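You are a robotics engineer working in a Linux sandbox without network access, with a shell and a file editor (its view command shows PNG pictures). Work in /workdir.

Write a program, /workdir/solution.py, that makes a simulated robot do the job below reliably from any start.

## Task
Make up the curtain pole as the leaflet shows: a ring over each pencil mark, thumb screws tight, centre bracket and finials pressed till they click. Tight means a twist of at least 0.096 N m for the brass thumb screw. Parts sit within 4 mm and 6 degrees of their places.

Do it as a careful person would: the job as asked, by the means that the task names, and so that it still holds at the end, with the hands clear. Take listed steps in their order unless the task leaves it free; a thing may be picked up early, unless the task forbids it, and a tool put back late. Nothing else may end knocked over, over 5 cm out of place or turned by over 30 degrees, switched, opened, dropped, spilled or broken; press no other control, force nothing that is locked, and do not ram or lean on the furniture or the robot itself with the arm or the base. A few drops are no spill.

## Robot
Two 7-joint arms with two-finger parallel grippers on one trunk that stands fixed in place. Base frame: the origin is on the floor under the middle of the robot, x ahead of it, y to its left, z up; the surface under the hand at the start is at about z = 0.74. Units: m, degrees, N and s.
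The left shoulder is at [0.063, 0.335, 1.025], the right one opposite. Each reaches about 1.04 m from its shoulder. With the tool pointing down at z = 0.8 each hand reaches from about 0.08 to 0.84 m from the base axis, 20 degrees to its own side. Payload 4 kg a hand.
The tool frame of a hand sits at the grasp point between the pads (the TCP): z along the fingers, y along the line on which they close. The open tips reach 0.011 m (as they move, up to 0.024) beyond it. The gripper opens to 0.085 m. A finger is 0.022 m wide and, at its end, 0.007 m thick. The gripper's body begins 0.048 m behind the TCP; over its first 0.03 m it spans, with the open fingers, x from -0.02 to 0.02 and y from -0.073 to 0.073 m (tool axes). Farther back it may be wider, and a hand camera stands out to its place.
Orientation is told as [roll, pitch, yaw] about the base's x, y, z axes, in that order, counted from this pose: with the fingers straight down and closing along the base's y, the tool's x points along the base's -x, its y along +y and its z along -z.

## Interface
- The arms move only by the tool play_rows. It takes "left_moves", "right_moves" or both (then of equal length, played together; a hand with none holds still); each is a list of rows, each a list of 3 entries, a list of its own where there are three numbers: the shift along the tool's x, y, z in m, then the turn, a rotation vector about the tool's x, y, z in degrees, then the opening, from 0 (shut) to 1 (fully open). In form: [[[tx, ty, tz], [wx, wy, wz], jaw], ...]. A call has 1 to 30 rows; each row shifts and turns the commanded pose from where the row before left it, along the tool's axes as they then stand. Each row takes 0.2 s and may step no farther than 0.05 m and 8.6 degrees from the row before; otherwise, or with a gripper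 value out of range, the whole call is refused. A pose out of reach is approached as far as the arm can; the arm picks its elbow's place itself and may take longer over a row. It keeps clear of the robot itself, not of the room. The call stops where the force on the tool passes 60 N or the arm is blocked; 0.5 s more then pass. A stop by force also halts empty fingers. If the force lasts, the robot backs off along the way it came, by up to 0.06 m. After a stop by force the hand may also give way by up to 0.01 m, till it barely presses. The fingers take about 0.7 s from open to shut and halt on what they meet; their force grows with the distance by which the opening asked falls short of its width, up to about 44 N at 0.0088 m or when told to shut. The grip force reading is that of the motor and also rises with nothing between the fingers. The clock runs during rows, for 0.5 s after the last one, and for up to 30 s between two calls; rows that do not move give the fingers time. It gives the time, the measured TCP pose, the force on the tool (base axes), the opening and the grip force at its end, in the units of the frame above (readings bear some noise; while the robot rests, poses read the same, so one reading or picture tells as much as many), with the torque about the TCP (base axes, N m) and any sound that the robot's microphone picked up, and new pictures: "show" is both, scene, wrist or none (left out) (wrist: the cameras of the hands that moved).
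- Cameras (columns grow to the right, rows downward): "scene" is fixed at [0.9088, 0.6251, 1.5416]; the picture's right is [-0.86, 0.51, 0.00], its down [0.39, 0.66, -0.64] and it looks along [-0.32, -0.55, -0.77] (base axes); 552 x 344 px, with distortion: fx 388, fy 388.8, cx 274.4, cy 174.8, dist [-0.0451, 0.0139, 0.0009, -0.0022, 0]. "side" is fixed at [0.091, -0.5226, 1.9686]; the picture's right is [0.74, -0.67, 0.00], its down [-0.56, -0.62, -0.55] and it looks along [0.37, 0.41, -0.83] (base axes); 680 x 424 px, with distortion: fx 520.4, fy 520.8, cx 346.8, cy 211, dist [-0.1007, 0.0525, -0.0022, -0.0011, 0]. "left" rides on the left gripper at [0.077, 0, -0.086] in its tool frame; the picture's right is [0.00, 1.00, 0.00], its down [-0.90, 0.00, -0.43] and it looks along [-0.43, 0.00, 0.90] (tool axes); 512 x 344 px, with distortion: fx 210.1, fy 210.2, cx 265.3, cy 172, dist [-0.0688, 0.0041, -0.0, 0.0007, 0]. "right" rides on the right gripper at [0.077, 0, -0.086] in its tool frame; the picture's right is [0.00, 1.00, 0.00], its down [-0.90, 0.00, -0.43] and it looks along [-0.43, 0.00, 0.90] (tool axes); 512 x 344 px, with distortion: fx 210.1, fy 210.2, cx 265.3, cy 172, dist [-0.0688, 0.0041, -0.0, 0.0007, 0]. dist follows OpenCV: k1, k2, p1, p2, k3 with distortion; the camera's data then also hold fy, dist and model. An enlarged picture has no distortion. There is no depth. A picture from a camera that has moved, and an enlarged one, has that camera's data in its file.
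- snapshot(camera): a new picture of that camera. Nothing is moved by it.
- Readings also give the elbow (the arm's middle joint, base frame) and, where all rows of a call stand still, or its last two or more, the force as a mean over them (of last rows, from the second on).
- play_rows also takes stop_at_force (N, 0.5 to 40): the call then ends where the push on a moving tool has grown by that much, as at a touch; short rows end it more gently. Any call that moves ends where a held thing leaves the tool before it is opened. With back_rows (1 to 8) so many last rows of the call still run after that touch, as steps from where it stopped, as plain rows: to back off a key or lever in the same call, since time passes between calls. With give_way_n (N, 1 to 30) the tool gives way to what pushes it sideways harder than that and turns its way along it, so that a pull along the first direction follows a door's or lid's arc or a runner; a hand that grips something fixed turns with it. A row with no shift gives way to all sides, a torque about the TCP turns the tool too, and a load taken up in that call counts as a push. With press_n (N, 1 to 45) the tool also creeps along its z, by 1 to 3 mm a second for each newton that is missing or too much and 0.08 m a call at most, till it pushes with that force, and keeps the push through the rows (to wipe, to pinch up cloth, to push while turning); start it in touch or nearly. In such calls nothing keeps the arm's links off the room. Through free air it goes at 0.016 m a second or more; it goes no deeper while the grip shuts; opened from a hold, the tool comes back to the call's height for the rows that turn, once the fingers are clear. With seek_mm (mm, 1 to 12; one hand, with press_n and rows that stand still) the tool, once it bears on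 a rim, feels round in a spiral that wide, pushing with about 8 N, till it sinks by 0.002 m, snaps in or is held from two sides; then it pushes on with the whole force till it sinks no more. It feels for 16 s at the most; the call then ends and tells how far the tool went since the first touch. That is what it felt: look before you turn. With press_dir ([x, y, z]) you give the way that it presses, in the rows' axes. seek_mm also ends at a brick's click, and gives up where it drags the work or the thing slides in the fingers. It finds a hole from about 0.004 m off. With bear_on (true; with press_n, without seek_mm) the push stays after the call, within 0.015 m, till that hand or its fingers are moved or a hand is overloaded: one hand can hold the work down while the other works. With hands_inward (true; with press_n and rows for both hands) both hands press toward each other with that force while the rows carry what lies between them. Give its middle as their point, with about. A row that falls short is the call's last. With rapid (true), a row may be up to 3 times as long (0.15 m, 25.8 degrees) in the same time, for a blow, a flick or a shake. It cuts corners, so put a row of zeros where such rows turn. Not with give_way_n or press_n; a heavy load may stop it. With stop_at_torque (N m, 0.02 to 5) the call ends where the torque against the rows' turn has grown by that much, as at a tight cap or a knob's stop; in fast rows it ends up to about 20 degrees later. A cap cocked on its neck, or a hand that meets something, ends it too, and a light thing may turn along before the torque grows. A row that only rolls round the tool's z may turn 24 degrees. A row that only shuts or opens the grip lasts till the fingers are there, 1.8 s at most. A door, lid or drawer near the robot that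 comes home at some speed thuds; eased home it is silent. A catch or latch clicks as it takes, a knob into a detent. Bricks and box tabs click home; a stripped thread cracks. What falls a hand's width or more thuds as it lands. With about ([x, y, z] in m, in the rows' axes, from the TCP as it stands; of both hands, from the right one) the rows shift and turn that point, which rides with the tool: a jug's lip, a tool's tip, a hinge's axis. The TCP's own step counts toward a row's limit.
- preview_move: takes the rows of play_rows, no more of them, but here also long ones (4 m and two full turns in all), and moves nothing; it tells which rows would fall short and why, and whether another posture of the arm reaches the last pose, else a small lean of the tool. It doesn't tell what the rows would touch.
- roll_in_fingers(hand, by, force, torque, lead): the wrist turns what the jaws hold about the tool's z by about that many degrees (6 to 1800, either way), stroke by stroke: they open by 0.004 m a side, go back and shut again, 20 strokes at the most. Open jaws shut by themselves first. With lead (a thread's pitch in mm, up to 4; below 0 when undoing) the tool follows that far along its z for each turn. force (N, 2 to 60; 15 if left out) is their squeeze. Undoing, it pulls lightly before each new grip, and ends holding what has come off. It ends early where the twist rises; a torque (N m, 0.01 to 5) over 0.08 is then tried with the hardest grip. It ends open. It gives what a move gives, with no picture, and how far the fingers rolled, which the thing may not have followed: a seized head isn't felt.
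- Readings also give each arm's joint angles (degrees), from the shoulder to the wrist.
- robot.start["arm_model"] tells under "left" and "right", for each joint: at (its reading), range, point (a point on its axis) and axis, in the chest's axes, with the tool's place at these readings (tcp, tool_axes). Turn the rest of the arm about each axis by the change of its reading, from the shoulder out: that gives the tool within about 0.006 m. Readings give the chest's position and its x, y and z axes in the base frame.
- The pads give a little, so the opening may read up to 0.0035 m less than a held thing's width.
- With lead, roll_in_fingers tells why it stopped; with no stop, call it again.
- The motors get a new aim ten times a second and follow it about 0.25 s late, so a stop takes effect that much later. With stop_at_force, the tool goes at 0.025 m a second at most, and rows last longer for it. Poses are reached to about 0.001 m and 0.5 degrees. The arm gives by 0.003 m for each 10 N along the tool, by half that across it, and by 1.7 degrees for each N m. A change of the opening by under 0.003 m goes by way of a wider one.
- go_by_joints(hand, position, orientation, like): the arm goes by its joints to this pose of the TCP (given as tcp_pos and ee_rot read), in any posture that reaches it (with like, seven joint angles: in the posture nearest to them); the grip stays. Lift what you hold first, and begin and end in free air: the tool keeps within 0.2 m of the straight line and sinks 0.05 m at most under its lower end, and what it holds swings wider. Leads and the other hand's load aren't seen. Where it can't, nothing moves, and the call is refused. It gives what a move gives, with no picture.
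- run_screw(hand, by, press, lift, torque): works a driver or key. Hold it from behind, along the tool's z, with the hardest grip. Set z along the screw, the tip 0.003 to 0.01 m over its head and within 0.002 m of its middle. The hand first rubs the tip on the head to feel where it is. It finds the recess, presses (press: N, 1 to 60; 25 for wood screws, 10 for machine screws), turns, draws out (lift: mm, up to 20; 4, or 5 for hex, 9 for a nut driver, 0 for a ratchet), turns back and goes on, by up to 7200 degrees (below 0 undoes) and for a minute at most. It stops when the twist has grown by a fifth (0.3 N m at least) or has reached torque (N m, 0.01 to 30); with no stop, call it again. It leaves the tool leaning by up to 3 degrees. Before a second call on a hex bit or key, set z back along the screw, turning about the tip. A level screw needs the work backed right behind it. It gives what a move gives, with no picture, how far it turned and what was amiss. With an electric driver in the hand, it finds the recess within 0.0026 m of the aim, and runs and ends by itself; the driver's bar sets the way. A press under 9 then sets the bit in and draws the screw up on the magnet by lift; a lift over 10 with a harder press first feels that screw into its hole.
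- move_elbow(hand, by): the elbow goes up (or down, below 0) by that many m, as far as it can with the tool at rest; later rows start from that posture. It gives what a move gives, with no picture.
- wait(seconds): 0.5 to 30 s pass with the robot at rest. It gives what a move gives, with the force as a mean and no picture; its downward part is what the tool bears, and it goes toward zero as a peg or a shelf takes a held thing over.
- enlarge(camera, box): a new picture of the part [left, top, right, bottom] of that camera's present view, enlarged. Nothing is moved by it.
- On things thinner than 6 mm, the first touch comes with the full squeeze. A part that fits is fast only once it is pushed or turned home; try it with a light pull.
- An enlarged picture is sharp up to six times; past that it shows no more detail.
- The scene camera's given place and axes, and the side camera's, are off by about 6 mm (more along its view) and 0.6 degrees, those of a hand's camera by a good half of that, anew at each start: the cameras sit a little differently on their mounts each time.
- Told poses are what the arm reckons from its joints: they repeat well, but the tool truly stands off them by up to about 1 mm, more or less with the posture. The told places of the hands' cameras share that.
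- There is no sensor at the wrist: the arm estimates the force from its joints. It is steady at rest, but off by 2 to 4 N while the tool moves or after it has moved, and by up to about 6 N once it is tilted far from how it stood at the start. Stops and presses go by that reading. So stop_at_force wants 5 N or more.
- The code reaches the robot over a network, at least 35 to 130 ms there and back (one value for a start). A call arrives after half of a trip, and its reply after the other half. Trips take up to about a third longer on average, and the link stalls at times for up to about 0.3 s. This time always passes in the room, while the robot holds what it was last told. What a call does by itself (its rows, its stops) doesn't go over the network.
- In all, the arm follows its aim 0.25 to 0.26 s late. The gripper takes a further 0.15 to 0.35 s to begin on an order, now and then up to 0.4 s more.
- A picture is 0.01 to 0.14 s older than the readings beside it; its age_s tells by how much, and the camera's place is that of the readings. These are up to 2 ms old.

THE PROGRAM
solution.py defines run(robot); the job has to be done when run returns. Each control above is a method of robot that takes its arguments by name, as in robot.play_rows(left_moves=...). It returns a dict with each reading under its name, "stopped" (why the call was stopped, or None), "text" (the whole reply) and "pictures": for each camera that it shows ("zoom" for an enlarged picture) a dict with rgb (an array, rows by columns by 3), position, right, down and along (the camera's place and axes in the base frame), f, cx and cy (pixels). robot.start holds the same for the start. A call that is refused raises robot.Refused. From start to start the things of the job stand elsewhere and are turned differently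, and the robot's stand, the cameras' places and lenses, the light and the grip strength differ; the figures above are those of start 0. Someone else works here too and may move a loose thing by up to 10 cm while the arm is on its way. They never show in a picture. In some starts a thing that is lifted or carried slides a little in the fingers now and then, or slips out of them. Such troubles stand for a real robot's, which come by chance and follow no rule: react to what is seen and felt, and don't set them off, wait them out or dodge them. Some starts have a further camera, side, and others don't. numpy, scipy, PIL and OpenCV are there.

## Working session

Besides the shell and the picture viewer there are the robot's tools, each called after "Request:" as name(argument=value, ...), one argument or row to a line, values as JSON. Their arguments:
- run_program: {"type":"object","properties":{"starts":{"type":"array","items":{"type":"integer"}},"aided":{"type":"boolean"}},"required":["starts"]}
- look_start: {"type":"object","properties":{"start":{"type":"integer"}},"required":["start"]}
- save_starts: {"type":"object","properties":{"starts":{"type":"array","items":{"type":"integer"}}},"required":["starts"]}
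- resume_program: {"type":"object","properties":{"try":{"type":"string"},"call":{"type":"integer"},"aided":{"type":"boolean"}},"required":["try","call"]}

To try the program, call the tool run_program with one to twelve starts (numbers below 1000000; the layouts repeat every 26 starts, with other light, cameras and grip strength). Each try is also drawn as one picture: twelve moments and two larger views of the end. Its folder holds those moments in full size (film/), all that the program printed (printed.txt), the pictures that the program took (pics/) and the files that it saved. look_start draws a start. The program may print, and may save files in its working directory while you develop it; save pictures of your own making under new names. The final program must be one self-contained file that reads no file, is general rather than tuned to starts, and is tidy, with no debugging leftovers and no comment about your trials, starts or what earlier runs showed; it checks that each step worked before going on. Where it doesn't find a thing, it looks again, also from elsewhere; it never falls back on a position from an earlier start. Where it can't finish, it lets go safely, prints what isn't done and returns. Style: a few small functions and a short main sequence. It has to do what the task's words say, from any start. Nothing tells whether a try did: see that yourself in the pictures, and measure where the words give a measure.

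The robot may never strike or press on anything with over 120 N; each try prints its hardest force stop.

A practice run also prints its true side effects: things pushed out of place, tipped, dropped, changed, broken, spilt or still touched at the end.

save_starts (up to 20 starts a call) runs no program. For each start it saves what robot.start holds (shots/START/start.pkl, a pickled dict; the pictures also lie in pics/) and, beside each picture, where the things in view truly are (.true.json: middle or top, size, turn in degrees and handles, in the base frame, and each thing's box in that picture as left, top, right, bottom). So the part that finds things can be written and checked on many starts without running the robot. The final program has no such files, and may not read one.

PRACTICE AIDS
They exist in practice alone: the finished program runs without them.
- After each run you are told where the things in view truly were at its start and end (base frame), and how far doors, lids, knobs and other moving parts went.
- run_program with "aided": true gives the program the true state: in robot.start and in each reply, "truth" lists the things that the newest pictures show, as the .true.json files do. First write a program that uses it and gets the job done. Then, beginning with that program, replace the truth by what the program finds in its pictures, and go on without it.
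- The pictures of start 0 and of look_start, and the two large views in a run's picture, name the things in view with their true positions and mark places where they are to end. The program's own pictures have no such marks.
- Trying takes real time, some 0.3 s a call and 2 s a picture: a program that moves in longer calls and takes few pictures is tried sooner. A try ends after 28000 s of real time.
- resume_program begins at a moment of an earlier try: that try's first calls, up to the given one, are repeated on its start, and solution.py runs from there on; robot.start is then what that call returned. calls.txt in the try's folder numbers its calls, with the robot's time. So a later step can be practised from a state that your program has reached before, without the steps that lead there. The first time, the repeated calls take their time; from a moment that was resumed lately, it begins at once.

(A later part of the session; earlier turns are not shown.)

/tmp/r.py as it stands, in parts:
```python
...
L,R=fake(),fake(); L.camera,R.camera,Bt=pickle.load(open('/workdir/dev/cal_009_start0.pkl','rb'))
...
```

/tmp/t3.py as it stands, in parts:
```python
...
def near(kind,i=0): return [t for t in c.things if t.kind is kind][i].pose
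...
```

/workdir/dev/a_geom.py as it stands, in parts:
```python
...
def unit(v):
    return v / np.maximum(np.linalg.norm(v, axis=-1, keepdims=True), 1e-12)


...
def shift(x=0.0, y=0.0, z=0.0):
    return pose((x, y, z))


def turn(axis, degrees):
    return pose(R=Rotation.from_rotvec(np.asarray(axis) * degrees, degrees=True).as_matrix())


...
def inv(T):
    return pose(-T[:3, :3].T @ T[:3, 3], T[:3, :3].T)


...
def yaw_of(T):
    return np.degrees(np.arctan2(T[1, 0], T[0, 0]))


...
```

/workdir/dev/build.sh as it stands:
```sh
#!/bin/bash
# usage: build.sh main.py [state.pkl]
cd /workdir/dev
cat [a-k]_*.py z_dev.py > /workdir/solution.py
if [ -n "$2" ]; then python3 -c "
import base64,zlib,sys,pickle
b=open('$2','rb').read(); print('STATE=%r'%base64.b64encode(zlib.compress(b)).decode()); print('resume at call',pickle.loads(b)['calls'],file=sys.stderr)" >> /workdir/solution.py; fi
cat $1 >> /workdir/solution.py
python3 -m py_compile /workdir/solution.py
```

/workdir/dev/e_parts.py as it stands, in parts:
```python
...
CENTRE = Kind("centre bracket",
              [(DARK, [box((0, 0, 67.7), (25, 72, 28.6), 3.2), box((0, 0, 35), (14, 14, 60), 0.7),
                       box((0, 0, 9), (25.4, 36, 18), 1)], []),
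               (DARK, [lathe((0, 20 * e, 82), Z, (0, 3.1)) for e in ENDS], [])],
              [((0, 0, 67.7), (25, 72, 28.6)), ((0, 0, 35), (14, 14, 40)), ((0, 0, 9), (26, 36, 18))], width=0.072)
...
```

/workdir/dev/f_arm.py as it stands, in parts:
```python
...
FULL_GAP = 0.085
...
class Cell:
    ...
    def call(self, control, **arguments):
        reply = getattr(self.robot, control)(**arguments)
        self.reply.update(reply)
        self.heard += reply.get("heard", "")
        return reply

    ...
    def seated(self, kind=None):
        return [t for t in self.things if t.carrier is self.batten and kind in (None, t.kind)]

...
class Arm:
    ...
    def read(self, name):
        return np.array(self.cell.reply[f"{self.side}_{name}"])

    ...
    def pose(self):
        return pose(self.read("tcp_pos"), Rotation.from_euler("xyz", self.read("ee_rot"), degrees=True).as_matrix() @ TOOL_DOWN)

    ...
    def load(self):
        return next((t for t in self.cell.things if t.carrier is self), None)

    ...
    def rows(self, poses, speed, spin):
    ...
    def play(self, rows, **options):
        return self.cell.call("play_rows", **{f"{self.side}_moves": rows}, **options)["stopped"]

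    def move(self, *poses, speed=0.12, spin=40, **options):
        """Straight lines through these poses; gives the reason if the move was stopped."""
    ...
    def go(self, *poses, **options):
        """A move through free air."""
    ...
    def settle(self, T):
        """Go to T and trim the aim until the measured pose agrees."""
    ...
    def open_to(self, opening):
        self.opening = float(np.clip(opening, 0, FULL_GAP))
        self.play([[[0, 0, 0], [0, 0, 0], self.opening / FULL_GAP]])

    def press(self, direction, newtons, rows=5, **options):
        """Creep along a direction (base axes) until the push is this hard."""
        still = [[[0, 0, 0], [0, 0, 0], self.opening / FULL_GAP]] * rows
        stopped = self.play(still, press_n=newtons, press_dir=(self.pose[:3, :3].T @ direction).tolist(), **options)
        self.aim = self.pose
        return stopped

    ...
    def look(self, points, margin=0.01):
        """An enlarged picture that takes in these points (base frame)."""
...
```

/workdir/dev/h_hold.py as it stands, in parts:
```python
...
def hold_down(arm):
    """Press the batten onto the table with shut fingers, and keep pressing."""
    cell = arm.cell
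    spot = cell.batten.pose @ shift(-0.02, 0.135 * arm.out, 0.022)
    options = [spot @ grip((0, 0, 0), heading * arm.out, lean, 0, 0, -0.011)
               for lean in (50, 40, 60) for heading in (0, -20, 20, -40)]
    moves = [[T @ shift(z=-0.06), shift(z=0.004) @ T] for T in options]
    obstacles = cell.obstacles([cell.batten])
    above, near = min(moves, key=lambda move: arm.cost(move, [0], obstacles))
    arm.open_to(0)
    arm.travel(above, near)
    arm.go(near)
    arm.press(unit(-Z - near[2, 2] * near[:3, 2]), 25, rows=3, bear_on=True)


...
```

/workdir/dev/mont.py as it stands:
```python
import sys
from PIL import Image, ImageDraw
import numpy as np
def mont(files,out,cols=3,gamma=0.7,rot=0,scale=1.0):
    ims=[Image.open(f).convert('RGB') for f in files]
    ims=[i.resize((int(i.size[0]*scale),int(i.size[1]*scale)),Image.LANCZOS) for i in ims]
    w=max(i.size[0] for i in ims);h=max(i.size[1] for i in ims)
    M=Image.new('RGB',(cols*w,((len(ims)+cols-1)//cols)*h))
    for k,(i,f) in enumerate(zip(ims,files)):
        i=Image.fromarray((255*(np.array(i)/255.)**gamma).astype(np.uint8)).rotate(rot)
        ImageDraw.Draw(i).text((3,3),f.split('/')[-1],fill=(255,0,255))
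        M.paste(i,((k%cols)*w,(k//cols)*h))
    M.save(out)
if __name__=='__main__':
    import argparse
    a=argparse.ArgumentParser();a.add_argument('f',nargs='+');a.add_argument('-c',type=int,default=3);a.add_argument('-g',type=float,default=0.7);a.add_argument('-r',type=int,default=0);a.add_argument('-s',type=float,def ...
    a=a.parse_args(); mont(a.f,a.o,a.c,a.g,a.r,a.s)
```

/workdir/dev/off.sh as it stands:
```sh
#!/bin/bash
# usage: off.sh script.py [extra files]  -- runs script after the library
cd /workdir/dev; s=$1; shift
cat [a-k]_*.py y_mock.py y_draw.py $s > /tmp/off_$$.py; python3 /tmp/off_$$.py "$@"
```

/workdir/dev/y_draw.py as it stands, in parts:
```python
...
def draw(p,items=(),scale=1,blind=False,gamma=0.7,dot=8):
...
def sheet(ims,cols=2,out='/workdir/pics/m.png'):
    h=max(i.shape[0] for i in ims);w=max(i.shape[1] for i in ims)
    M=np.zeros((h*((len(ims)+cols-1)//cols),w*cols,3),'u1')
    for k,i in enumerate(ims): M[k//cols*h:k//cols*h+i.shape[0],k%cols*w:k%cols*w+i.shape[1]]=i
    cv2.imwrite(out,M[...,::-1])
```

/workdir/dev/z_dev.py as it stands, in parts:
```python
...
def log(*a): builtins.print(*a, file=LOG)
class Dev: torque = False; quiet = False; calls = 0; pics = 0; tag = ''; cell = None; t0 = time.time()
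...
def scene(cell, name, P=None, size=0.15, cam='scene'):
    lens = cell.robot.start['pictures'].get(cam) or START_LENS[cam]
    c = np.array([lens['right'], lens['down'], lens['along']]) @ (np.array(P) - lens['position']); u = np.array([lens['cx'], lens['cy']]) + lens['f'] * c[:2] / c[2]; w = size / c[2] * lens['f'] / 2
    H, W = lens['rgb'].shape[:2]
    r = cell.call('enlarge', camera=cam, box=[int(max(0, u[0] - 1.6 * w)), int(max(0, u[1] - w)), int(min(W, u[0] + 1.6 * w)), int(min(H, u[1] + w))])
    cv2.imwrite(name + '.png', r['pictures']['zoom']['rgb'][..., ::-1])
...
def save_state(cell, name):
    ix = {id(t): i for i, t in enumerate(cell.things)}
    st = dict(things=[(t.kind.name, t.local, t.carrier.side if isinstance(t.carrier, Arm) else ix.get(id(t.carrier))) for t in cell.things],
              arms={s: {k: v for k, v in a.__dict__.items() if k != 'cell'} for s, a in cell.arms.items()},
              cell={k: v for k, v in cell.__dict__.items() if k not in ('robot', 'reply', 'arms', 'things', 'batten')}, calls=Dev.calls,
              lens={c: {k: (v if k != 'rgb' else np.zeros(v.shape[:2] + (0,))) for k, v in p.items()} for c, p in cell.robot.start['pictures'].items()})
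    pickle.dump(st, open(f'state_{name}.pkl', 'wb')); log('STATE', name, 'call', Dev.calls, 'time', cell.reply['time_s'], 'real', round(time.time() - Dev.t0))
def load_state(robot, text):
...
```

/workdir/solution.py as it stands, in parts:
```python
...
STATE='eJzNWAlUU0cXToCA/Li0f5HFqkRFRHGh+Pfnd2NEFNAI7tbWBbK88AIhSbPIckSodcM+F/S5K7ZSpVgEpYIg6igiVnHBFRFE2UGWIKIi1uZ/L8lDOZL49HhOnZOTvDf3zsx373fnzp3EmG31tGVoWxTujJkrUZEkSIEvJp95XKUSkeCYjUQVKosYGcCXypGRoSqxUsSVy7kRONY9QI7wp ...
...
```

```bash
cd /workdir; cut -c1-200 runs/014_start0/log.txt | grep -v ' pl [lr]1  ' | tail -50; python3 dev/mont.py runs/014_start0/s0.png runs/014_start0/s1.png -c 2
```

```text
  #103 153.3 pl l6  [0.7821 0.1981 0.8461] [-10.5 14.6 87.6] F [0.3 4.1 -0.9]  g 0.0156 43.3   
  #104 155.5 pl l8 {'press_n': 12} [0.7825 0.1859 0.8464] [-10.3 14.2 87.5] F [-2.11 5.41 -0.01]  g 0.0156 43.4   
    AT half pole [ 0.   0.5 90.2] y [0.    1.    0.007] z [-0.17  -0.007  0.985]
  #105 157.1 pl l5 {'press_n': 1} [0.7822 0.1869 0.8462] [-10.4 14.6 87.5] F [-2.99 3.79 -0.04]  g 0.0156 43.2   
  #107 159.5 pl l3  [0.7725 0.203 0.9025] [-10.5 14.6 87.5] F [1.0 2.1 0.9]  g 0.0246 0.1   
  #108 161.0 pl r4  [0.7235 -0.0768 0.8069] [0.1 60.0 -140.7] F [1.6 0.5 -0.4]  g 0.0 35.3   
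Traceback (most recent call last):
  File "solution.py", line 1067, in run
    try: body(robot)
         ~~~~^^^^^^^
  File "solution.py", line 1107, in run
    let_go(arm,facing(1)@shift(0,POLE_START,POLE_AXIS)); stop_holding(arm.other)
                                                         ~~~~~~~~~~~~^^^^^^^^^^^
  File "solution.py", line 966, in stop_holding
    arm.go(shift(z=0.02) @ arm.aim, shift(z=0.02) @ arm.aim @ shift(z=-0.05))
    ~~~~~~^^^^^^^^^^^^^^^^^^^^^^^^^^^^^^^^^^^^^^^^^^^^^^^^^^^^^^^^^^^^^^^^^^^
  File "solution.py", line 727, in go
    raise Trouble(stopped or f"the {self.side} hand fell short")
<run_path>.Trouble: the right hand fell short

END real 75 calls 108 pics 0Traceback (most recent call last):
  File "/workdir/dev/mont.py", line 17, in <module>
    a=a.parse_args(); mont(a.f,a.o,a.c,a.g,a.r,a.s)
                      ~~~~^^^^^^^^^^^^^^^^^^^^^^^^^
  File "/workdir/dev/mont.py", line 5, in mont
    ims=[Image.open(f).convert('RGB') for f in files]
         ~~~~~~~~~~^^^
    fp = builtins.open(filename, "rb")
FileNotFoundError: [Errno 2] No such file or directory: 'runs/014_start0/s0.png'
```

```bash
cd /workdir/dev; cat > m_3a.py <<'E'
@guarded
def run(robot):
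    cell=load_state(robot,STATE); R=cell.arms['right']
    r=cell.call('wait',seconds=0.5); log(r['text'])
    for k in range(5):
        R.move(shift(z=0.005)@R.aim); log(R.aim[:3,3],[l for l in cell.reply['text'].splitlines() if not l.startswith(('left_','right_','chest'))])
E
./build.sh m_3a.py ../runs/013_start0/state_pole_over1.pkl
```

```text
resume at call 102
```

Request:
resume_program(
  try="013_start0",
  call=102,
)

```text
start 0: the program ran to its end; ended at 157 s after 6 calls; force stops 0; side effects: cp pole0 is still touched; picture: runs/015_start0/film.png
truly, at the start (base frame, m): oak batten middle [0.783, 0.087, 0.758], turned -91.0 degrees; half pole middle [0.586, -0.022, 0.764], turned -162.0 degrees; end bracket middle [0.855, 0.058, 0.779], turned -6.0 degrees; half pole middle [0.637, -0.011, 0.764], turned -162.0 degrees; end bracket middle [0.644, -0.224, 0.779], turned 24.0 degrees; brass curtain ring middle [0.585, 0.444, 0.778], turned -91.0 degrees; brass curtain ring middle [0.584, 0.41, 0.778], turned -91.0 degrees; brass curtain ring middle [0.584, 0.376, 0.778], turned -91.0 degrees; brass curtain ring middle [0.583, 0.342, 0.778], turned -91.0 degrees; brass curtain ring middle [0.583, 0.308, 0.778], turned -91.0 degrees; brass curtain ring middle [0.582, 0.274, 0.778], turned -91.0 degrees; centre bracket middle [0.661, -0.435, 0.781], turned -133.0 degrees; brass thumb screw middle [0.578, 0.217, 0.751], turned 67.0 degrees; brass ball finial middle [0.704, -0.262, 0.765], turned -95.0 degrees; brass thumb screw middle [0.716, 0.28, 0.751], turned 172.0 degrees; brass ball finial middle [0.764, -0.284, 0.765], turned 104.0 degrees
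truly, at the end (base frame, m): oak batten middle [0.784, 0.088, 0.758], turned -91.0 degrees; half pole middle [0.786, 0.241, 0.829], turned -180.0 degrees; end bracket middle [0.855, 0.058, 0.779], turned -6.0 degrees; half pole middle [0.637, -0.012, 0.764], turned -162.0 degrees; brass curtain ring middle [0.585, 0.444, 0.778], turned -91.0 degrees; brass curtain ring middle [0.584, 0.41, 0.778], turned -91.0 degrees; brass curtain ring middle [0.584, 0.376, 0.778], turned -91.0 degrees; brass curtain ring middle [0.583, 0.342, 0.778], turned -91.0 degrees; brass curtain ring middle [0.583, 0.308, 0.778], turned -91.0 degrees; brass curtain ring middle [0.582, 0.274, 0.778], turned -91.0 degrees; centre bracket middle [0.784, 0.088, 0.805], turned -91.0 degrees; brass thumb screw middle [0.578, 0.217, 0.751], turned 67.0 degrees; brass ball finial middle [0.704, -0.262, 0.765], turned -95.0 degrees; brass thumb screw middle [0.716, 0.28, 0.751], turned 172.0 degrees; brass ball finial middle [0.764, -0.284, 0.765], turned 104.0 degrees; pole rest middle [0.611, -0.017, 0.751], turned -72.0 degrees
```

```bash
cd /workdir; cut -c1-200 runs/015_start0/log.txt | grep -v '^left_\|^chest'
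```

```text
  #103 152.6 wa r0 {'seconds': 0.5} [0.7586 -0.0497 0.7824] [1.1 61.6 -139.8] F [-10.01 -5.97 22.14]  g 0.0 33.8   
time_s: 152.6
right_tcp_pos: [0.7586, -0.0497, 0.7824]
right_ee_rot: [1.1, 61.6, -139.8]
right_wrist_force: [-10.1, -5.9, 22.0]
right_mean force: [-10.01, -5.97, 22.14]
right_still pressing with: 25
right_ft_torque: [0.12, -0.62, 0.01]
right_finger_gap: 0.0
right_grip_force: 33.8
right_joint angles: [-1.7, 66.1, -23.1, 93.0, 28.5, -31.7, 9.8]
right_elbow: [0.4429, -0.3471, 1.198]
  #104 153.4 pl r1  [0.7587 -0.0497 0.7825] [0.6 61.6 -140.2] F [-5.9 -4.7 15.9]  g 0.0 34.3   
[ 0.7554 -0.0519  0.7878] ['time_s: 153.4', "right joints allow a turn about the tool's z of: [340.0, -300.0]"]
  #105 154.2 pl r1  [0.7589 -0.0497 0.7826] [0.4 61.3 -140.4] F [-3.2 -3.6 10.2]  g 0.0 33.7   
[ 0.7554 -0.0519  0.7928] ['time_s: 154.2', "right joints allow a turn about the tool's z of: [340.0, -300.0]"]
  #106 155.0 pl r1  [0.759 -0.0495 0.7827] [0.6 60.7 -140.3] F [0.4 -1.7 4.2]  g 0.0 33.4   
[ 0.7554 -0.0519  0.7978] ['time_s: 155.0', "right joints allow a turn about the tool's z of: [340.0, -300.0]"]
  #107 155.9 pl r1  [0.7577 -0.0492 0.783] [0.2 60.3 -140.6] F [1.9 -0.7 0.8]  g 0.0 35.9   
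[ 0.7554 -0.0519  0.8028] ['time_s: 155.9', "right joints allow a turn about the tool's z of: [340.0, -300.0]"]
  #108 156.8 pl r1  [0.7574 -0.0491 0.7868] [0.1 60.1 -140.7] F [-0.1 0.6 -1.4]  g 0.0 35.5   
[ 0.7554 -0.0519  0.8078] ['time_s: 156.8', "right joints allow a turn about the tool's z of: [340.0, -300.0]"]
END real 9 calls 108 pics 0
```

```bash
cd /workdir/dev; python3 - <<'E'
s=open('h_hold.py').read()
s=s.replace("    arm.press(unit(-Z - near[2, 2] * near[:3, 2]), 25, rows=3, bear_on=True)","    arm.press(-Z, 25, rows=10, bear_on=True)")
s=s.replace("    arm.go(shift(z=0.02) @ arm.aim, shift(z=0.02) @ arm.aim @ shift(z=-0.05))","    arm.move(shift(z=0.03) @ arm.aim, shift(-0.03, 0, 0.07) @ arm.aim, speed=0.06)\n    arm.aim = arm.pose")
open('h_hold.py','w').write(s)
E
./build.sh m_3.py ../runs/013_start0/state_pole_over1.pkl
```

```text
resume at call 102
```

Request:
resume_program(
  try="013_start0",
  call=102,
)

```text
start 0: the program ran to its end; ended at 244 s after 64 calls; force stops 0; side effects: cp screw0 is still touched; picture: runs/016_start0/film.png
truly, at the start (base frame, m): oak batten middle [0.783, 0.087, 0.758], turned -91.0 degrees; half pole middle [0.586, -0.022, 0.764], turned -162.0 degrees; end bracket middle [0.855, 0.058, 0.779], turned -6.0 degrees; half pole middle [0.637, -0.011, 0.764], turned -162.0 degrees; end bracket middle [0.644, -0.224, 0.779], turned 24.0 degrees; brass curtain ring middle [0.585, 0.444, 0.778], turned -91.0 degrees; brass curtain ring middle [0.584, 0.41, 0.778], turned -91.0 degrees; brass curtain ring middle [0.584, 0.376, 0.778], turned -91.0 degrees; brass curtain ring middle [0.583, 0.342, 0.778], turned -91.0 degrees; brass curtain ring middle [0.583, 0.308, 0.778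], turned -91.0 degrees; brass curtain ring middle [0.582, 0.274, 0.778], turned -91.0 degrees; centre bracket middle [0.661, -0.435, 0.781], turned -133.0 degrees; brass thumb screw middle [0.578, 0.217, 0.751], turned 67.0 degrees; brass ball finial middle [0.704, -0.262, 0.765], turned -95.0 degrees; brass thumb screw middle [0.716, 0.28, 0.751], turned 172.0 degrees; brass ball finial middle [0.764, -0.284, 0.765], turned 104.0 degrees
truly, at the end (base frame, m): oak batten middle [0.788, 0.089, 0.758], turned -90.0 degrees; half pole middle [0.789, 0.201, 0.827], turned 170.0 degrees; end bracket middle [0.855, 0.058, 0.779], turned -6.0 degrees; half pole middle [0.785, -0.021, 0.827], turned 7.0 degrees; end bracket middle [0.644, -0.224, 0.779], turned 24.0 degrees; brass curtain ring middle [0.585, 0.444, 0.778], turned -91.0 degrees; brass curtain ring middle [0.584, 0.41, 0.778], turned -91.0 degrees; brass curtain ring middle [0.584, 0.376, 0.778], turned -91.0 degrees; brass curtain ring middle [0.583, 0.342, 0.778], turned -91.0 degrees; brass curtain ring middle [0.583, 0.308, 0.778], turned -91.0 degrees; brass curtain ring middle [0.582, 0.274, 0.778], turned -91.0 degrees; centre bracket middle [0.788, 0.089, 0.805], turned -90.0 degrees; brass thumb screw middle [0.788, 0.109, 0.855], turned 24.0 degrees; brass thumb screw middle [0.716, 0.28, 0.751], turned 172.0 degrees; brass ball finial middle [0.764, -0.284, 0.765], turned 104.0 degrees; leaflet middle [1.024, 0.064, 0.873], turned -91.0 degrees
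```

```bash
cd /workdir; cut -c1-200 runs/016_start0/log.txt | grep -v ' pl [lr]1  ' | tail -50; python3 dev/mont.py runs/016_start0/s0.png runs/016_start0/s1.png -c 2
```

```text
  #105 157.1 pl l5 {'press_n': 1} [0.7826 0.1871 0.8462] [-10.4 14.5 87.5] F [-2.76 3.49 -0.77]  g 0.0156 43.8   
  #107 159.5 pl l3  [0.7726 0.2035 0.9028] [-10.5 14.5 87.5] F [1.1 1.3 0.7]  g 0.0246 0.2   
  #108 161.7 pl r8  [0.727 -0.0492 0.8322] [0.1 60.0 -140.7] F [-0.3 -0.1 -2.2]  g 0.0 35.2   
  #109 168.2 go r0  [0.6385 -0.0154 0.847] [0.0 15.1 -72.2] F [0.0 -0.2 -0.2]  g 0.0 35.3 [4, 66, -52, 52, 33, 73, 68]  
    fit half pole ['p0111'] d=[-0.9  -0.33  0.  ] r=[-0.   -0.   -1.02] q=0.73 n=138 at [0.6027 0.0914 0.764 ]
  #114 173.3 pl r5  [0.6294 0.0015 0.7793] [0.0 15.1 -73.1] F [-0.7 0.1 0.2]  g 0.0304 0.1   
    fit half pole ['p0118'] d=[ 0.   -0.46 -0.01] r=[-0.   -0.   -0.03] q=0.68 n=124 at [0.6027 0.0909 0.764 ]
    fit half pole ['p0124'] d=[-1.41 -0.25 -0.  ] r=[0.   0.   1.05] q=0.78 n=74 at [0.6013 0.0907 0.764 ]
  #125 182.0 pl r4  [0.6298 0.0006 0.8402] [0.3 15.0 -72.9] F [-0.5 0.6 -2.0]  g 0.0156 44.0   
  #126 183.6 go r0  [0.7469 -0.0491 0.9892] [20.4 14.2 -85.4] F [-0.9 0.1 -2.0]  g 0.0156 43.2 [6, 51, -36, 50, 24, 61, 60]  
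  #127 184.9 go r0  [0.7765 -0.0495 0.8848] [20.6 14.1 -85.4] F [-0.2 -1.0 -2.0]  g 0.0156 43.6 [6, 60, -33, 52, 26, 51, 61]  
  #129 191.5 go l0  [0.6816 0.2448 0.9897] [0.1 49.9 159.5] F [2.1 4.1 0.2]  g 0.0 35.6 [-28, 31, -40, 109, -67, -3, 90]  
  #130 195.7 go l0  [0.7117 0.2443 0.8243] [0.1 50.0 159.6] F [1.6 3.6 0.9]  g 0.0 35.2 [-18, 51, -26, 110, 4, -23, 24]  
  #131 196.9 pl l3  [0.7547 0.2282 0.7897] [0.1 49.9 159.6] F [-0.9 2.6 -0.1]  g 0.0 35.7   
  #132 199.4 pl l10 {'press_n': 25, 'bear_on': True} [0.7553 0.2285 0.7857] [-0.6 51.2 158.8] F [-7.42 4.34 19.47]  g 0.0 34.4   
  #133 201.2 pl r2  [0.7773 -0.0487 0.8453] [20.8 14.2 -86.3] F [-0.3 -1.1 -1.4]  g 0.0156 43.6   
    fit half pole ['p0134'] d=[ 0.03 -0.07  0.51] r=[-0.07 -0.52  0.27] q=0.84 n=137 at [0.7842 0.0458 0.8284]
    fit batten ['p0135'] d=[-1.45 -0.66 -0.04] r=[ 0.   -0.    0.05] q=0.98 n=255 at [0.7825 0.0886 0.74  ]
    fit centre bracket ['p0136'] d=[-0.14 -0.12  0.07] r=[0.04 0.2  0.06] q=0.86 n=217 at [0.7825 0.0885 0.764 ]
    AT half pole [  0.9 -43.7  89.7] y [-0.006 -1.     0.004] z [-0.345  0.005  0.939]
  #138 205.0 pl r10 {'stop_at_force': 10} [0.7764 -0.0083 0.8446] [20.8 14.7 -85.9] F [-2.0 -6.5 -1.4]  g 0.0156 43.2   
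    AT half pole [ 0.1 -2.2 88.5] y [ 0.001 -1.     0.002] z [-0.339  0.002  0.941]
  #139 206.6 pl r5 {'press_n': 12} [0.7796 -0.0072 0.8449] [21.1 14.4 -86.4] F [-1.23 -9.31 -1.19]  g 0.0156 43.9   
    AT half pole [ 4.3 -1.2 88.4] y [-0.009 -1.     0.007] z [-0.344  0.01   0.939]
  #140 208.2 pl r5 {'press_n': 1} [0.7793 -0.0073 0.8445] [21.3 14.7 -86.5] F [3.82 -3.17 -2.96]  g 0.0156 44.0   
    AT half pole [ 4.3 -1.2 88.5] y [-0.012 -1.     0.002] z [-0.346  0.006  0.938]
  #142 211.6 pl r3  [0.7552 -0.0219 0.8996] [21.1 14.8 -85.8] F [0.0 -0.3 -0.3]  g 0.0238 0.1   
  #143 213.7 pl l8  [0.7264 0.2287 0.8365] [-0.1 50.1 159.4] F [1.6 3.0 -2.6]  g 0.0 35.7   
  #144 218.1 go l0  [0.6001 0.3795 1.0406] [0.0 22.3 -180.0] F [1.3 2.7 -0.4]  g 0.0 35.5 [-25, 20, -25, 90, 10, 50, -2]  
  #145 221.3 go r0  [0.6008 -0.3801 1.04] [-0.2 21.9 179.8] F [0.6 -0.7 -0.6]  g 0.0238 0.0 [-8, 18, -1, 90, -3, 50, 8]  
STATE poles call 145 time 221.3 real 99
  #146 227.7 go r0  [0.6006 0.1626 0.8261] [0.0 44.8 -67.9] F [-0.7 0.5 -1.6]  g 0.0238 0.2 [18, 72, -22, 41, -26, 67, 97]  
    fit thumb screw ['p0148'] d=[-1.37  0.01  0.02] r=[-0.   -0.    0.04] q=0.96 n=98 at [0.5766 0.217  0.74  ]
  #151 232.8 pl r5  [0.58 0.2082 0.7769] [0.0 44.8 -67.9] F [-0.2 0.8 -0.9]  g 0.0335 0.0   
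    fit thumb screw ['p0152'] d=[ 0.04 -0.29 -0.01] r=[0.   0.   0.11] q=0.95 n=132 at [0.5767 0.2167 0.74  ]
    fit thumb screw ['p0154'] d=[-1.34 -0.39 -0.02] r=[0.   0.   0.25] q=0.92 n=91 at [0.5753 0.2163 0.74  ]
  #155 235.9 pl r4  [0.5805 0.2078 0.836] [-0.1 44.7 -68.0] F [-1.4 1.6 -1.7]  g 0.0195 43.7   
  #156 238.0 go r0  [0.7796 0.0993 0.9308] [-0.1 45.0 -110.8] F [-0.5 0.2 -0.7]  g 0.0195 43.5 [19, 63, -1, 40, -41, 53, 68]  
  #157 239.0 pl r2  [0.7802 0.0994 0.8911] [-0.1 44.9 -111.2] F [0.0 -0.2 -0.9]  g 0.0195 43.9   
    fit thumb screw ['p0158'] d=[-0.81  0.06 -0.02] r=[-0.02  0.33 -0.02] q=0.94 n=83 at [0.7824 0.1085 0.8534]
    fit batten ['p0159'] d=[ 3.78  1.41 -0.  ] r=[0.   0.   0.51] q=0.95 n=88 at [0.7863 0.0899 0.74  ]
    fit centre bracket ['p0160'] d=[ 0.41 -0.15 -0.04] r=[0.06 0.2  0.03] q=0.87 n=89 at [0.7867 0.0897 0.764 ]
    AT thumb screw [ -0.4  19.8 113.8] y [-0.908 -0.419  0.002] z [0.002 0.001 1.   ]
STATE screw_over call 162 time 241.0 real 132
  #164 243.7 pl r8 {'stop_at_force': 5} [0.7846 0.101 0.881] [-0.1 44.4 -110.7] F [-0.7 1.4 -0.2] M[-0.13 -0.07 -0.05] g 0.0195 43.1  stopped in row 8 (right hand): the force on the tool changed by as
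    AT thumb screw [  0.2  19.9 103.2] y [-0.908 -0.42   0.001] z [0.001 0.001 1.   ]
    fit thumb screw ['p0166'] d=[-0.3  -0.16 -0.01] r=[0.04 0.08 0.03] q=0.90 n=82 at [0.7864 0.1097 0.8431]
    AT thumb screw [ -0.   19.8 103. ] y [-0.908 -0.42   0.001] z [ 0.001 -0.001  1.   ]
STATE screw_in call 166 time 243.7 real 141
END real 141 calls 166 pics 13
```

View /workdir/pics/m.png

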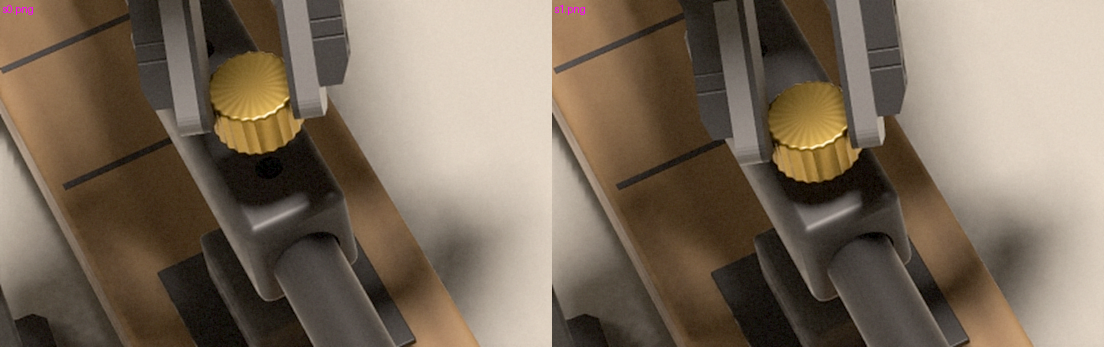

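```bash
cd /workdir/dev; cat > v.py <<'E'
# usage: off.sh v.py rundir [names...]  draws fits on pictures
import glob,os
run='/workdir/runs/'+sys.argv[1]; names=sys.argv[2:]
fits=pickle.load(open(run+'/fits.pkl','rb')) if os.path.exists(run+'/fits.pkl') else []
K={v.name:v for v in list(globals().values()) if isinstance(v,Kind)}
files=[f'{run}/p{int(n):04d}.pkl' for n in names] if names else sorted(glob.glob(run+'/p0*.pkl'))
ims=[]
for f in files:
    p=load(f); p.name=p.name[:-4]
    ims.append(draw(p,[(K[k].layers,T) for ps,k,T0,T in fits if p.name in ps]))
sc=float(os.environ.get('S',1))
if sc!=1: ims=[cv2.resize(i,None,fx=sc,fy=sc,interpolation=cv2.INTER_AREA) for i in ims]
sheet(ims,int(os.environ.get('C',3)),'/workdir/pics/m2.png')
E
S=0.7 C=4 ./off.sh v.py 016_start0 111 118 124 134 135 136 148 152 154 158 159 166
```

```text
(no output)
```

View /workdir/pics/m2.png

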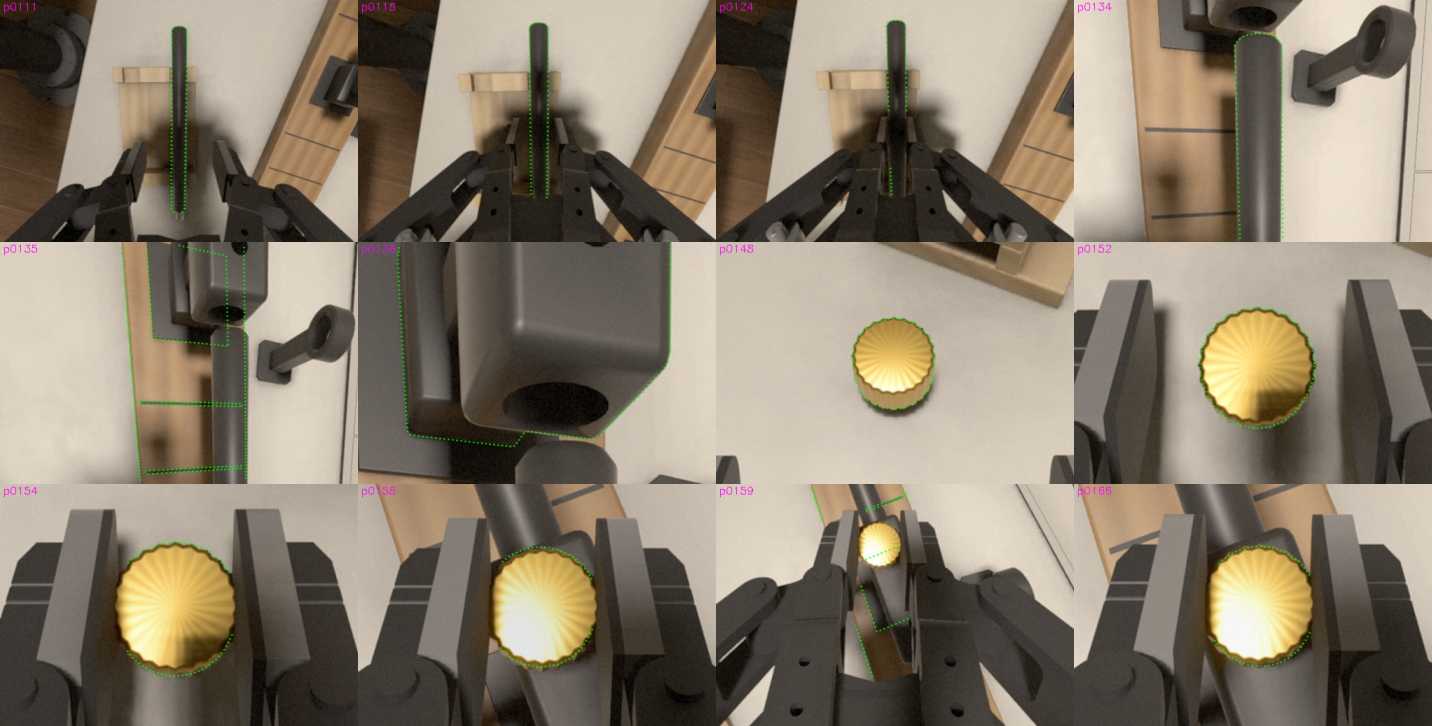

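```bash
cd /workdir/dev; cat > m_4.py <<'E'
@guarded
def run(robot):
    cell=load_state(robot,STATE); arm=cell.arms['right']; thing=arm.load; Dev.torque=True
    def about(T,c,a): return pose(c)@turn(Z,a)@pose(-c)@T
    c=(cell.seated(CENTRE)[0].pose@shift(0,0.02,0))[:3,3]
    def tr():
        t=cell.call('snapshot',camera='side')['truth']; log('      TRUE',[(x['name'][-6:],x['centre'],x['yaw'],x['tilt']) for x in t if ('screw' in x['name'] and x['centre'][2]>0.8) or 'batten' in x['name']])
    tr(); T0=arm.pose
    for k in range(16):
        arm.move(*[about(arm.aim,c,-a) for a in range(8,81,8)],spin=45,**({'stop_at_torque':0.1} if k%2 else {})) if k else arm.move(*[about(shift(z=-0.003)@arm.aim,c,-a) for a in range(0,81,8)],spin=45)
        tr()
        if k==0: scene(cell,'s0',c+(0,0,0.085),0.08); T0=shift(z=-0.0)@T0
        arm.open_to(0.028)
        z=arm.pose[2,3]; back=yaw_of(T0@inv(arm.aim))
        arm.move(*[about(shift(z=z-arm.aim[2,3])@arm.aim,c,a) for a in np.linspace(8,back,10)],spin=45)
        arm.settle(shift(z=z-T0[2,3])@T0)
        arm.open_to(0)
    scene(cell,'s1',c+(0,0,0.085),0.08)
    save_state(cell,'turned')
E
./build.sh m_4.py ../runs/016_start0/state_screw_in.pkl
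```

```text
resume at call 166
```

Request:
resume_program(
  try="016_start0",
  call=166,
  aided=true,
)

```text
start 0: the program ran to its end; ended at 414 s after 135 calls; force stops 0; side effects: cp screw0 is still touched; picture: runs/017_start0/film.png
truly, at the start (base frame, m): oak batten middle [0.783, 0.087, 0.758], turned -91.0 degrees; half pole middle [0.586, -0.022, 0.764], turned -162.0 degrees; end bracket middle [0.855, 0.058, 0.779], turned -6.0 degrees; half pole middle [0.637, -0.011, 0.764], turned -162.0 degrees; end bracket middle [0.644, -0.224, 0.779], turned 24.0 degrees; brass curtain ring middle [0.585, 0.444, 0.778], turned -91.0 degrees; brass curtain ring middle [0.584, 0.41, 0.778], turned -91.0 degrees; brass curtain ring middle [0.584, 0.376, 0.778], turned -91.0 degrees; brass curtain ring middle [0.583, 0.342, 0.778], turned -91.0 degrees; brass curtain ring middle [0.583, 0.308, 0.778], turned -91.0 degrees; brass curtain ring middle [0.582, 0.274, 0.778], turned -91.0 degrees; centre bracket middle [0.661, -0.435, 0.781], turned -133.0 degrees; brass thumb screw middle [0.578, 0.217, 0.751], turned 67.0 degrees; brass ball finial middle [0.704, -0.262, 0.765], turned -95.0 degrees; brass thumb screw middle [0.716, 0.28, 0.751], turned 172.0 degrees; brass ball finial middle [0.764, -0.284, 0.765], turned 104.0 degrees
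truly, at the end (base frame, m): oak batten middle [0.786, 0.089, 0.758], turned -90.0 degrees; half pole middle [0.787, 0.201, 0.827], turned 170.0 degrees; end bracket middle [0.855, 0.058, 0.779], turned -6.0 degrees; half pole middle [0.784, -0.021, 0.827], turned 8.0 degrees; end bracket middle [0.644, -0.224, 0.779], turned 24.0 degrees; brass curtain ring middle [0.585, 0.444, 0.778], turned -91.0 degrees; brass curtain ring middle [0.584, 0.41, 0.778], turned -91.0 degrees; brass curtain ring middle [0.584, 0.376, 0.778], turned -91.0 degrees; brass curtain ring middle [0.583, 0.342, 0.778], turned -91.0 degrees; brass curtain ring middle [0.583, 0.308, 0.778], turned -91.0 degrees; brass curtain ring middle [0.582, 0.274, 0.778], turned -91.0 degrees; centre bracket middle [0.786, 0.089, 0.805], turned -90.0 degrees; brass thumb screw middle [0.786, 0.109, 0.853], turned 177.0 degrees; brass ball finial middle [0.704, -0.262, 0.765], turned -95.0 degrees; brass thumb screw middle [0.716, 0.28, 0.751], turned 172.0 degrees; brass ball finial middle [0.764, -0.284, 0.765], turned 104.0 degrees
```

```bash
cd /workdir; cut -c1-210 runs/017_start0/log.txt | grep -B1 'TRUE\|Error\|heard' | grep -v '^--'; python3 dev/mont.py runs/017_start0/s0.png runs/017_start0/s1.png -c 2
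```

```text
      TRUE [('batten', [0.788, 0.089, 0.758], -90.0, 0), (' screw', [0.788, 0.109, 0.855], 24.0, 0)]
  #168 247.2 pl r11  [0.7785 0.1108 0.8807] [-0.3 44.5 169.5] F [2.4 0.2 3.2] M[-0.01 0.03 -0.2] g 0.0195 43.9   
      TRUE [('batten', [0.788, 0.089, 0.758], -90.0, 0), (' screw', [0.788, 0.109, 0.855], -55.0, 0)]
  #177 257.3 pl r10 {'stop_at_torque': 0.1} [0.7803 0.1041 0.8781] [-0.4 44.4 -148.2] F [2.2 0.6 -0.4] M[-0.08 0.07 0.0] g 0.0199 44.1  stopped in row 6 (right hand): the torque grew by the amount asked; the co
      TRUE [('batten', [0.788, 0.089, 0.758], -90.0, 0), (' screw', [0.788, 0.109, 0.855], -93.0, 0)]
  #184 266.8 pl r10  [0.7782 0.1099 0.878] [-0.1 44.1 169.1] F [-0.1 -3.1 0.3] M[0.13 0.16 -0.17] g 0.0199 43.4   
      TRUE [('batten', [0.787, 0.088, 0.758], -90.0, 0), (' screw', [0.787, 0.108, 0.855], -173.0, 0)]
  #192 277.7 pl r10 {'stop_at_torque': 0.1} [0.7785 0.1099 0.877] [0.0 44.4 169.0] F [3.0 -3.2 0.7] M[-0.05 -0.11 -0.25] g 0.0195 44.2   
      TRUE [('batten', [0.787, 0.088, 0.758], -90.0, 0), (' screw', [0.787, 0.108, 0.854], 106.0, 0)]
  #201 289.2 pl r10  [0.7793 0.1089 0.8775] [-0.2 44.5 168.9] F [-0.1 -3.8 1.5] M[0.28 -0.15 -0.28] g 0.0199 43.7   
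      TRUE [('batten', [0.786, 0.087, 0.758], -90.0, 0), (' screw', [0.786, 0.107, 0.854], 26.0, 0)]
  #209 298.9 pl r10 {'stop_at_torque': 0.1} [0.7798 0.1042 0.8766] [-0.5 44.3 -146.3] F [-0.1 0.6 -0.8] M[-0.11 -0.03 0.04] g 0.0195 43.7  stopped in row 6 (right hand): the torque grew by the amount asked; the
      TRUE [('batten', [0.786, 0.088, 0.758], -90.0, 0), (' screw', [0.786, 0.108, 0.854], -9.0, 0)]
  #218 310.2 pl r10  [0.7786 0.1089 0.8767] [-0.5 44.1 169.2] F [0.5 -0.2 -0.2] M[0.2 0.25 -0.31] g 0.0195 44.1   
      TRUE [('batten', [0.786, 0.088, 0.758], -90.0, 0), (' screw', [0.786, 0.108, 0.854], -90.0, 0)]
  #227 319.6 pl r10 {'stop_at_torque': 0.1} [0.7824 0.1029 0.8774] [-0.2 44.1 -114.8] F [-2.5 1.5 -1.5] M[0.06 -0.18 -0.02] g 0.0195 44.0  stopped in row 2 (right hand): the torque grew by the amount asked; the
      TRUE [('batten', [0.785, 0.089, 0.758], -90.0, 0), (' screw', [0.786, 0.109, 0.854], -94.0, 0)]
  #234 329.1 pl r10  [0.7783 0.1105 0.8775] [0.0 44.0 169.3] F [-3.0 -2.1 -0.2] M[0.27 0.18 -0.2] g 0.0199 43.5   
      TRUE [('batten', [0.786, 0.089, 0.758], -90.0, 0), (' screw', [0.786, 0.109, 0.854], -173.0, 0)]
  #243 339.8 pl r10 {'stop_at_torque': 0.1} [0.7803 0.1043 0.8771] [-0.5 44.3 -145.1] F [-0.3 0.8 -0.2] M[-0.1 0.11 -0.06] g 0.0195 43.9  stopped in row 6 (right hand): the torque grew by the amount asked; the 
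      TRUE [('batten', [0.787, 0.088, 0.758], -90.0, 0), (' screw', [0.787, 0.108, 0.854], 152.0, 0)]
  #251 350.8 pl r10  [0.7779 0.1089 0.8774] [-0.1 44.4 169.3] F [3.0 -0.3 -0.2] M[0.18 0.09 -0.19] g 0.0195 43.6   
      TRUE [('batten', [0.786, 0.087, 0.758], -90.0, 0), (' screw', [0.786, 0.107, 0.853], 72.0, 0)]
  #260 360.2 pl r10 {'stop_at_torque': 0.1} [0.7825 0.1024 0.8773] [-1.0 44.2 -118.3] F [-2.0 1.0 -1.3] M[0.15 -0.07 -0.12] g 0.0195 43.6  stopped in row 3 (right hand): the torque grew by the amount asked; the
      TRUE [('batten', [0.785, 0.088, 0.758], -90.0, 0), (' screw', [0.785, 0.108, 0.853], 65.0, 0)]
  #269 371.4 pl r10  [0.7789 0.1096 0.8766] [-0.3 44.0 168.8] F [-2.6 -3.6 0.2] M[0.15 0.08 -0.03] g 0.0195 43.8   
      TRUE [('batten', [0.786, 0.088, 0.758], -90.0, 0), (' screw', [0.786, 0.108, 0.853], -16.0, 0)]
  #277 382.2 pl r10 {'stop_at_torque': 0.1} [0.7819 0.1029 0.8774] [-0.3 44.4 -117.1] F [-2.8 1.0 -0.9] M[-0.08 -0.14 0.01] g 0.0195 44.2  stopped in row 3 (right hand): the torque grew by the amount asked; the
      TRUE [('batten', [0.785, 0.089, 0.758], -90.0, 0), (' screw', [0.785, 0.109, 0.853], -22.0, 0)]
  #285 393.2 pl r10  [0.7785 0.1104 0.8775] [-0.3 43.8 169.0] F [-3.7 -2.2 1.2] M[0.02 0.33 -0.2] g 0.0199 44.0   
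      TRUE [('batten', [0.786, 0.089, 0.758], -90.0, 0), (' screw', [0.786, 0.109, 0.853], -103.0, 0)]
  #292 404.5 pl r10 {'stop_at_torque': 0.1} [0.7777 0.1106 0.8777] [-0.4 43.7 168.7] F [-1.5 -2.4 0.4] M[0.0 0.16 0.16] g 0.0195 43.7  stopped in row 10 (right hand): the torque grew by the amount asked; the co
      TRUE [('batten', [0.786, 0.089, 0.758], -90.0, 0), (' screw', [0.786, 0.109, 0.853], 177.0, 0)]
```

```bash
cd /workdir/dev; cat > m_5.py <<'E'
@guarded
def run(robot):
    cell=load_state(robot,STATE); arm=cell.arms['right']; thing=arm.load; Dev.torque=True
    def about(T,c,a): return pose(c)@turn(Z,a)@pose(-c)@T
    c=(cell.seated(CENTRE)[0].pose@shift(0,0.02,0))[:3,3]
    def tr():
        t=cell.call('snapshot',camera='side')['truth']; log('      TRUE',[(x['name'][-6:],x['centre'],x['yaw'],x['tilt']) for x in t if ('screw' in x['name'] and x['centre'][2]>0.8) or 'batten' in x['name'] or x['name']=='half pole'],cell.heard)
        return [x['yaw'] for x in t if 'screw' in x['name'] and x['centre'][2]>0.8]
    last=tr(); T0=arm.aim; stuck=0
    for k in range(24):
        arm.move(*[about(T0,c,-a) for a in range(8,81,8)],spin=45)
        y=tr()
        if y and last and abs((last[0]-y[0])%360-80)>10: stuck+=1; arm.look(c+(0,0,0.092),0.02)
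        last=y
        if stuck>=3: break
        arm.opening=0.027; rows=[[[0,0,0],[0,0,0],arm.opening/FULL_GAP]]+arm.rows([about(T0,c,-a) for a in range(72,-1,-8)],0.1,45)+[[[0,0,0],[0,0,0],0]]
        arm.opening=0; arm.play(rows); arm.aim=T0
    arm.open_to(0.028); arm.go(arm.aim@shift(z=-0.06))
    scene(cell,'s1',c+(0,0,0.085),0.08)
    save_state(cell,'turned')
E
./build.sh m_5.py ../runs/017_start0/state_turned.pkl
```

```text
resume at call 301
```

Request:
resume_program(
  try="017_start0",
  call=301,
  aided=true,
)

```text
start 0: the program ran to its end; ended at 543 s after 60 calls; force stops 0; side effects: none; picture: runs/018_start0/film.png
truly, at the start (base frame, m): oak batten middle [0.783, 0.087, 0.758], turned -91.0 degrees; half pole middle [0.586, -0.022, 0.764], turned -162.0 degrees; end bracket middle [0.855, 0.058, 0.779], turned -6.0 degrees; half pole middle [0.637, -0.011, 0.764], turned -162.0 degrees; end bracket middle [0.644, -0.224, 0.779], turned 24.0 degrees; brass curtain ring middle [0.585, 0.444, 0.778], turned -91.0 degrees; brass curtain ring middle [0.584, 0.41, 0.778], turned -91.0 degrees; brass curtain ring middle [0.584, 0.376, 0.778], turned -91.0 degrees; brass curtain ring middle [0.583, 0.342, 0.778], turned -91.0 degrees; brass curtain ring middle [0.583, 0.308, 0.778], turned -91.0 degrees; brass curtain ring middle [0.582, 0.274, 0.778], turned -91.0 degrees; centre bracket middle [0.661, -0.435, 0.781], turned -133.0 degrees; brass thumb screw middle [0.578, 0.217, 0.751], turned 67.0 degrees; brass ball finial middle [0.704, -0.262, 0.765], turned -95.0 degrees; brass thumb screw middle [0.716, 0.28, 0.751], turned 172.0 degrees; brass ball finial middle [0.764, -0.284, 0.765], turned 104.0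 degrees
truly, at the end (base frame, m): oak batten middle [0.78, 0.087, 0.758], turned -92.0 degrees; half pole middle [0.784, 0.199, 0.827], turned 169.0 degrees; end bracket middle [0.855, 0.058, 0.779], turned -6.0 degrees; half pole middle [0.775, -0.024, 0.827], turned 6.0 degrees; end bracket middle [0.644, -0.224, 0.779], turned 24.0 degrees; brass curtain ring middle [0.585, 0.444, 0.778], turned -91.0 degrees; brass curtain ring middle [0.584, 0.41, 0.778], turned -91.0 degrees; brass curtain ring middle [0.584, 0.376, 0.778], turned -91.0 degrees; brass curtain ring middle [0.583, 0.342, 0.778], turned -91.0 degrees; brass curtain ring middle [0.583, 0.308, 0.778], turned -91.0 degrees; brass curtain ring middle [0.582, 0.274, 0.778], turned -91.0 degrees; centre bracket middle [0.78, 0.087, 0.805], turned -92.0 degrees; brass thumb screw middle [0.781, 0.107, 0.849], turned 23.0 degrees; brass ball finial middle [0.704, -0.262, 0.765], turned -95.0 degrees; brass thumb screw middle [0.716, 0.28, 0.751], turned 172.0 degrees; brass ball finial middle [0.764, -0.284, 0.765], turned 104.0 degrees
```

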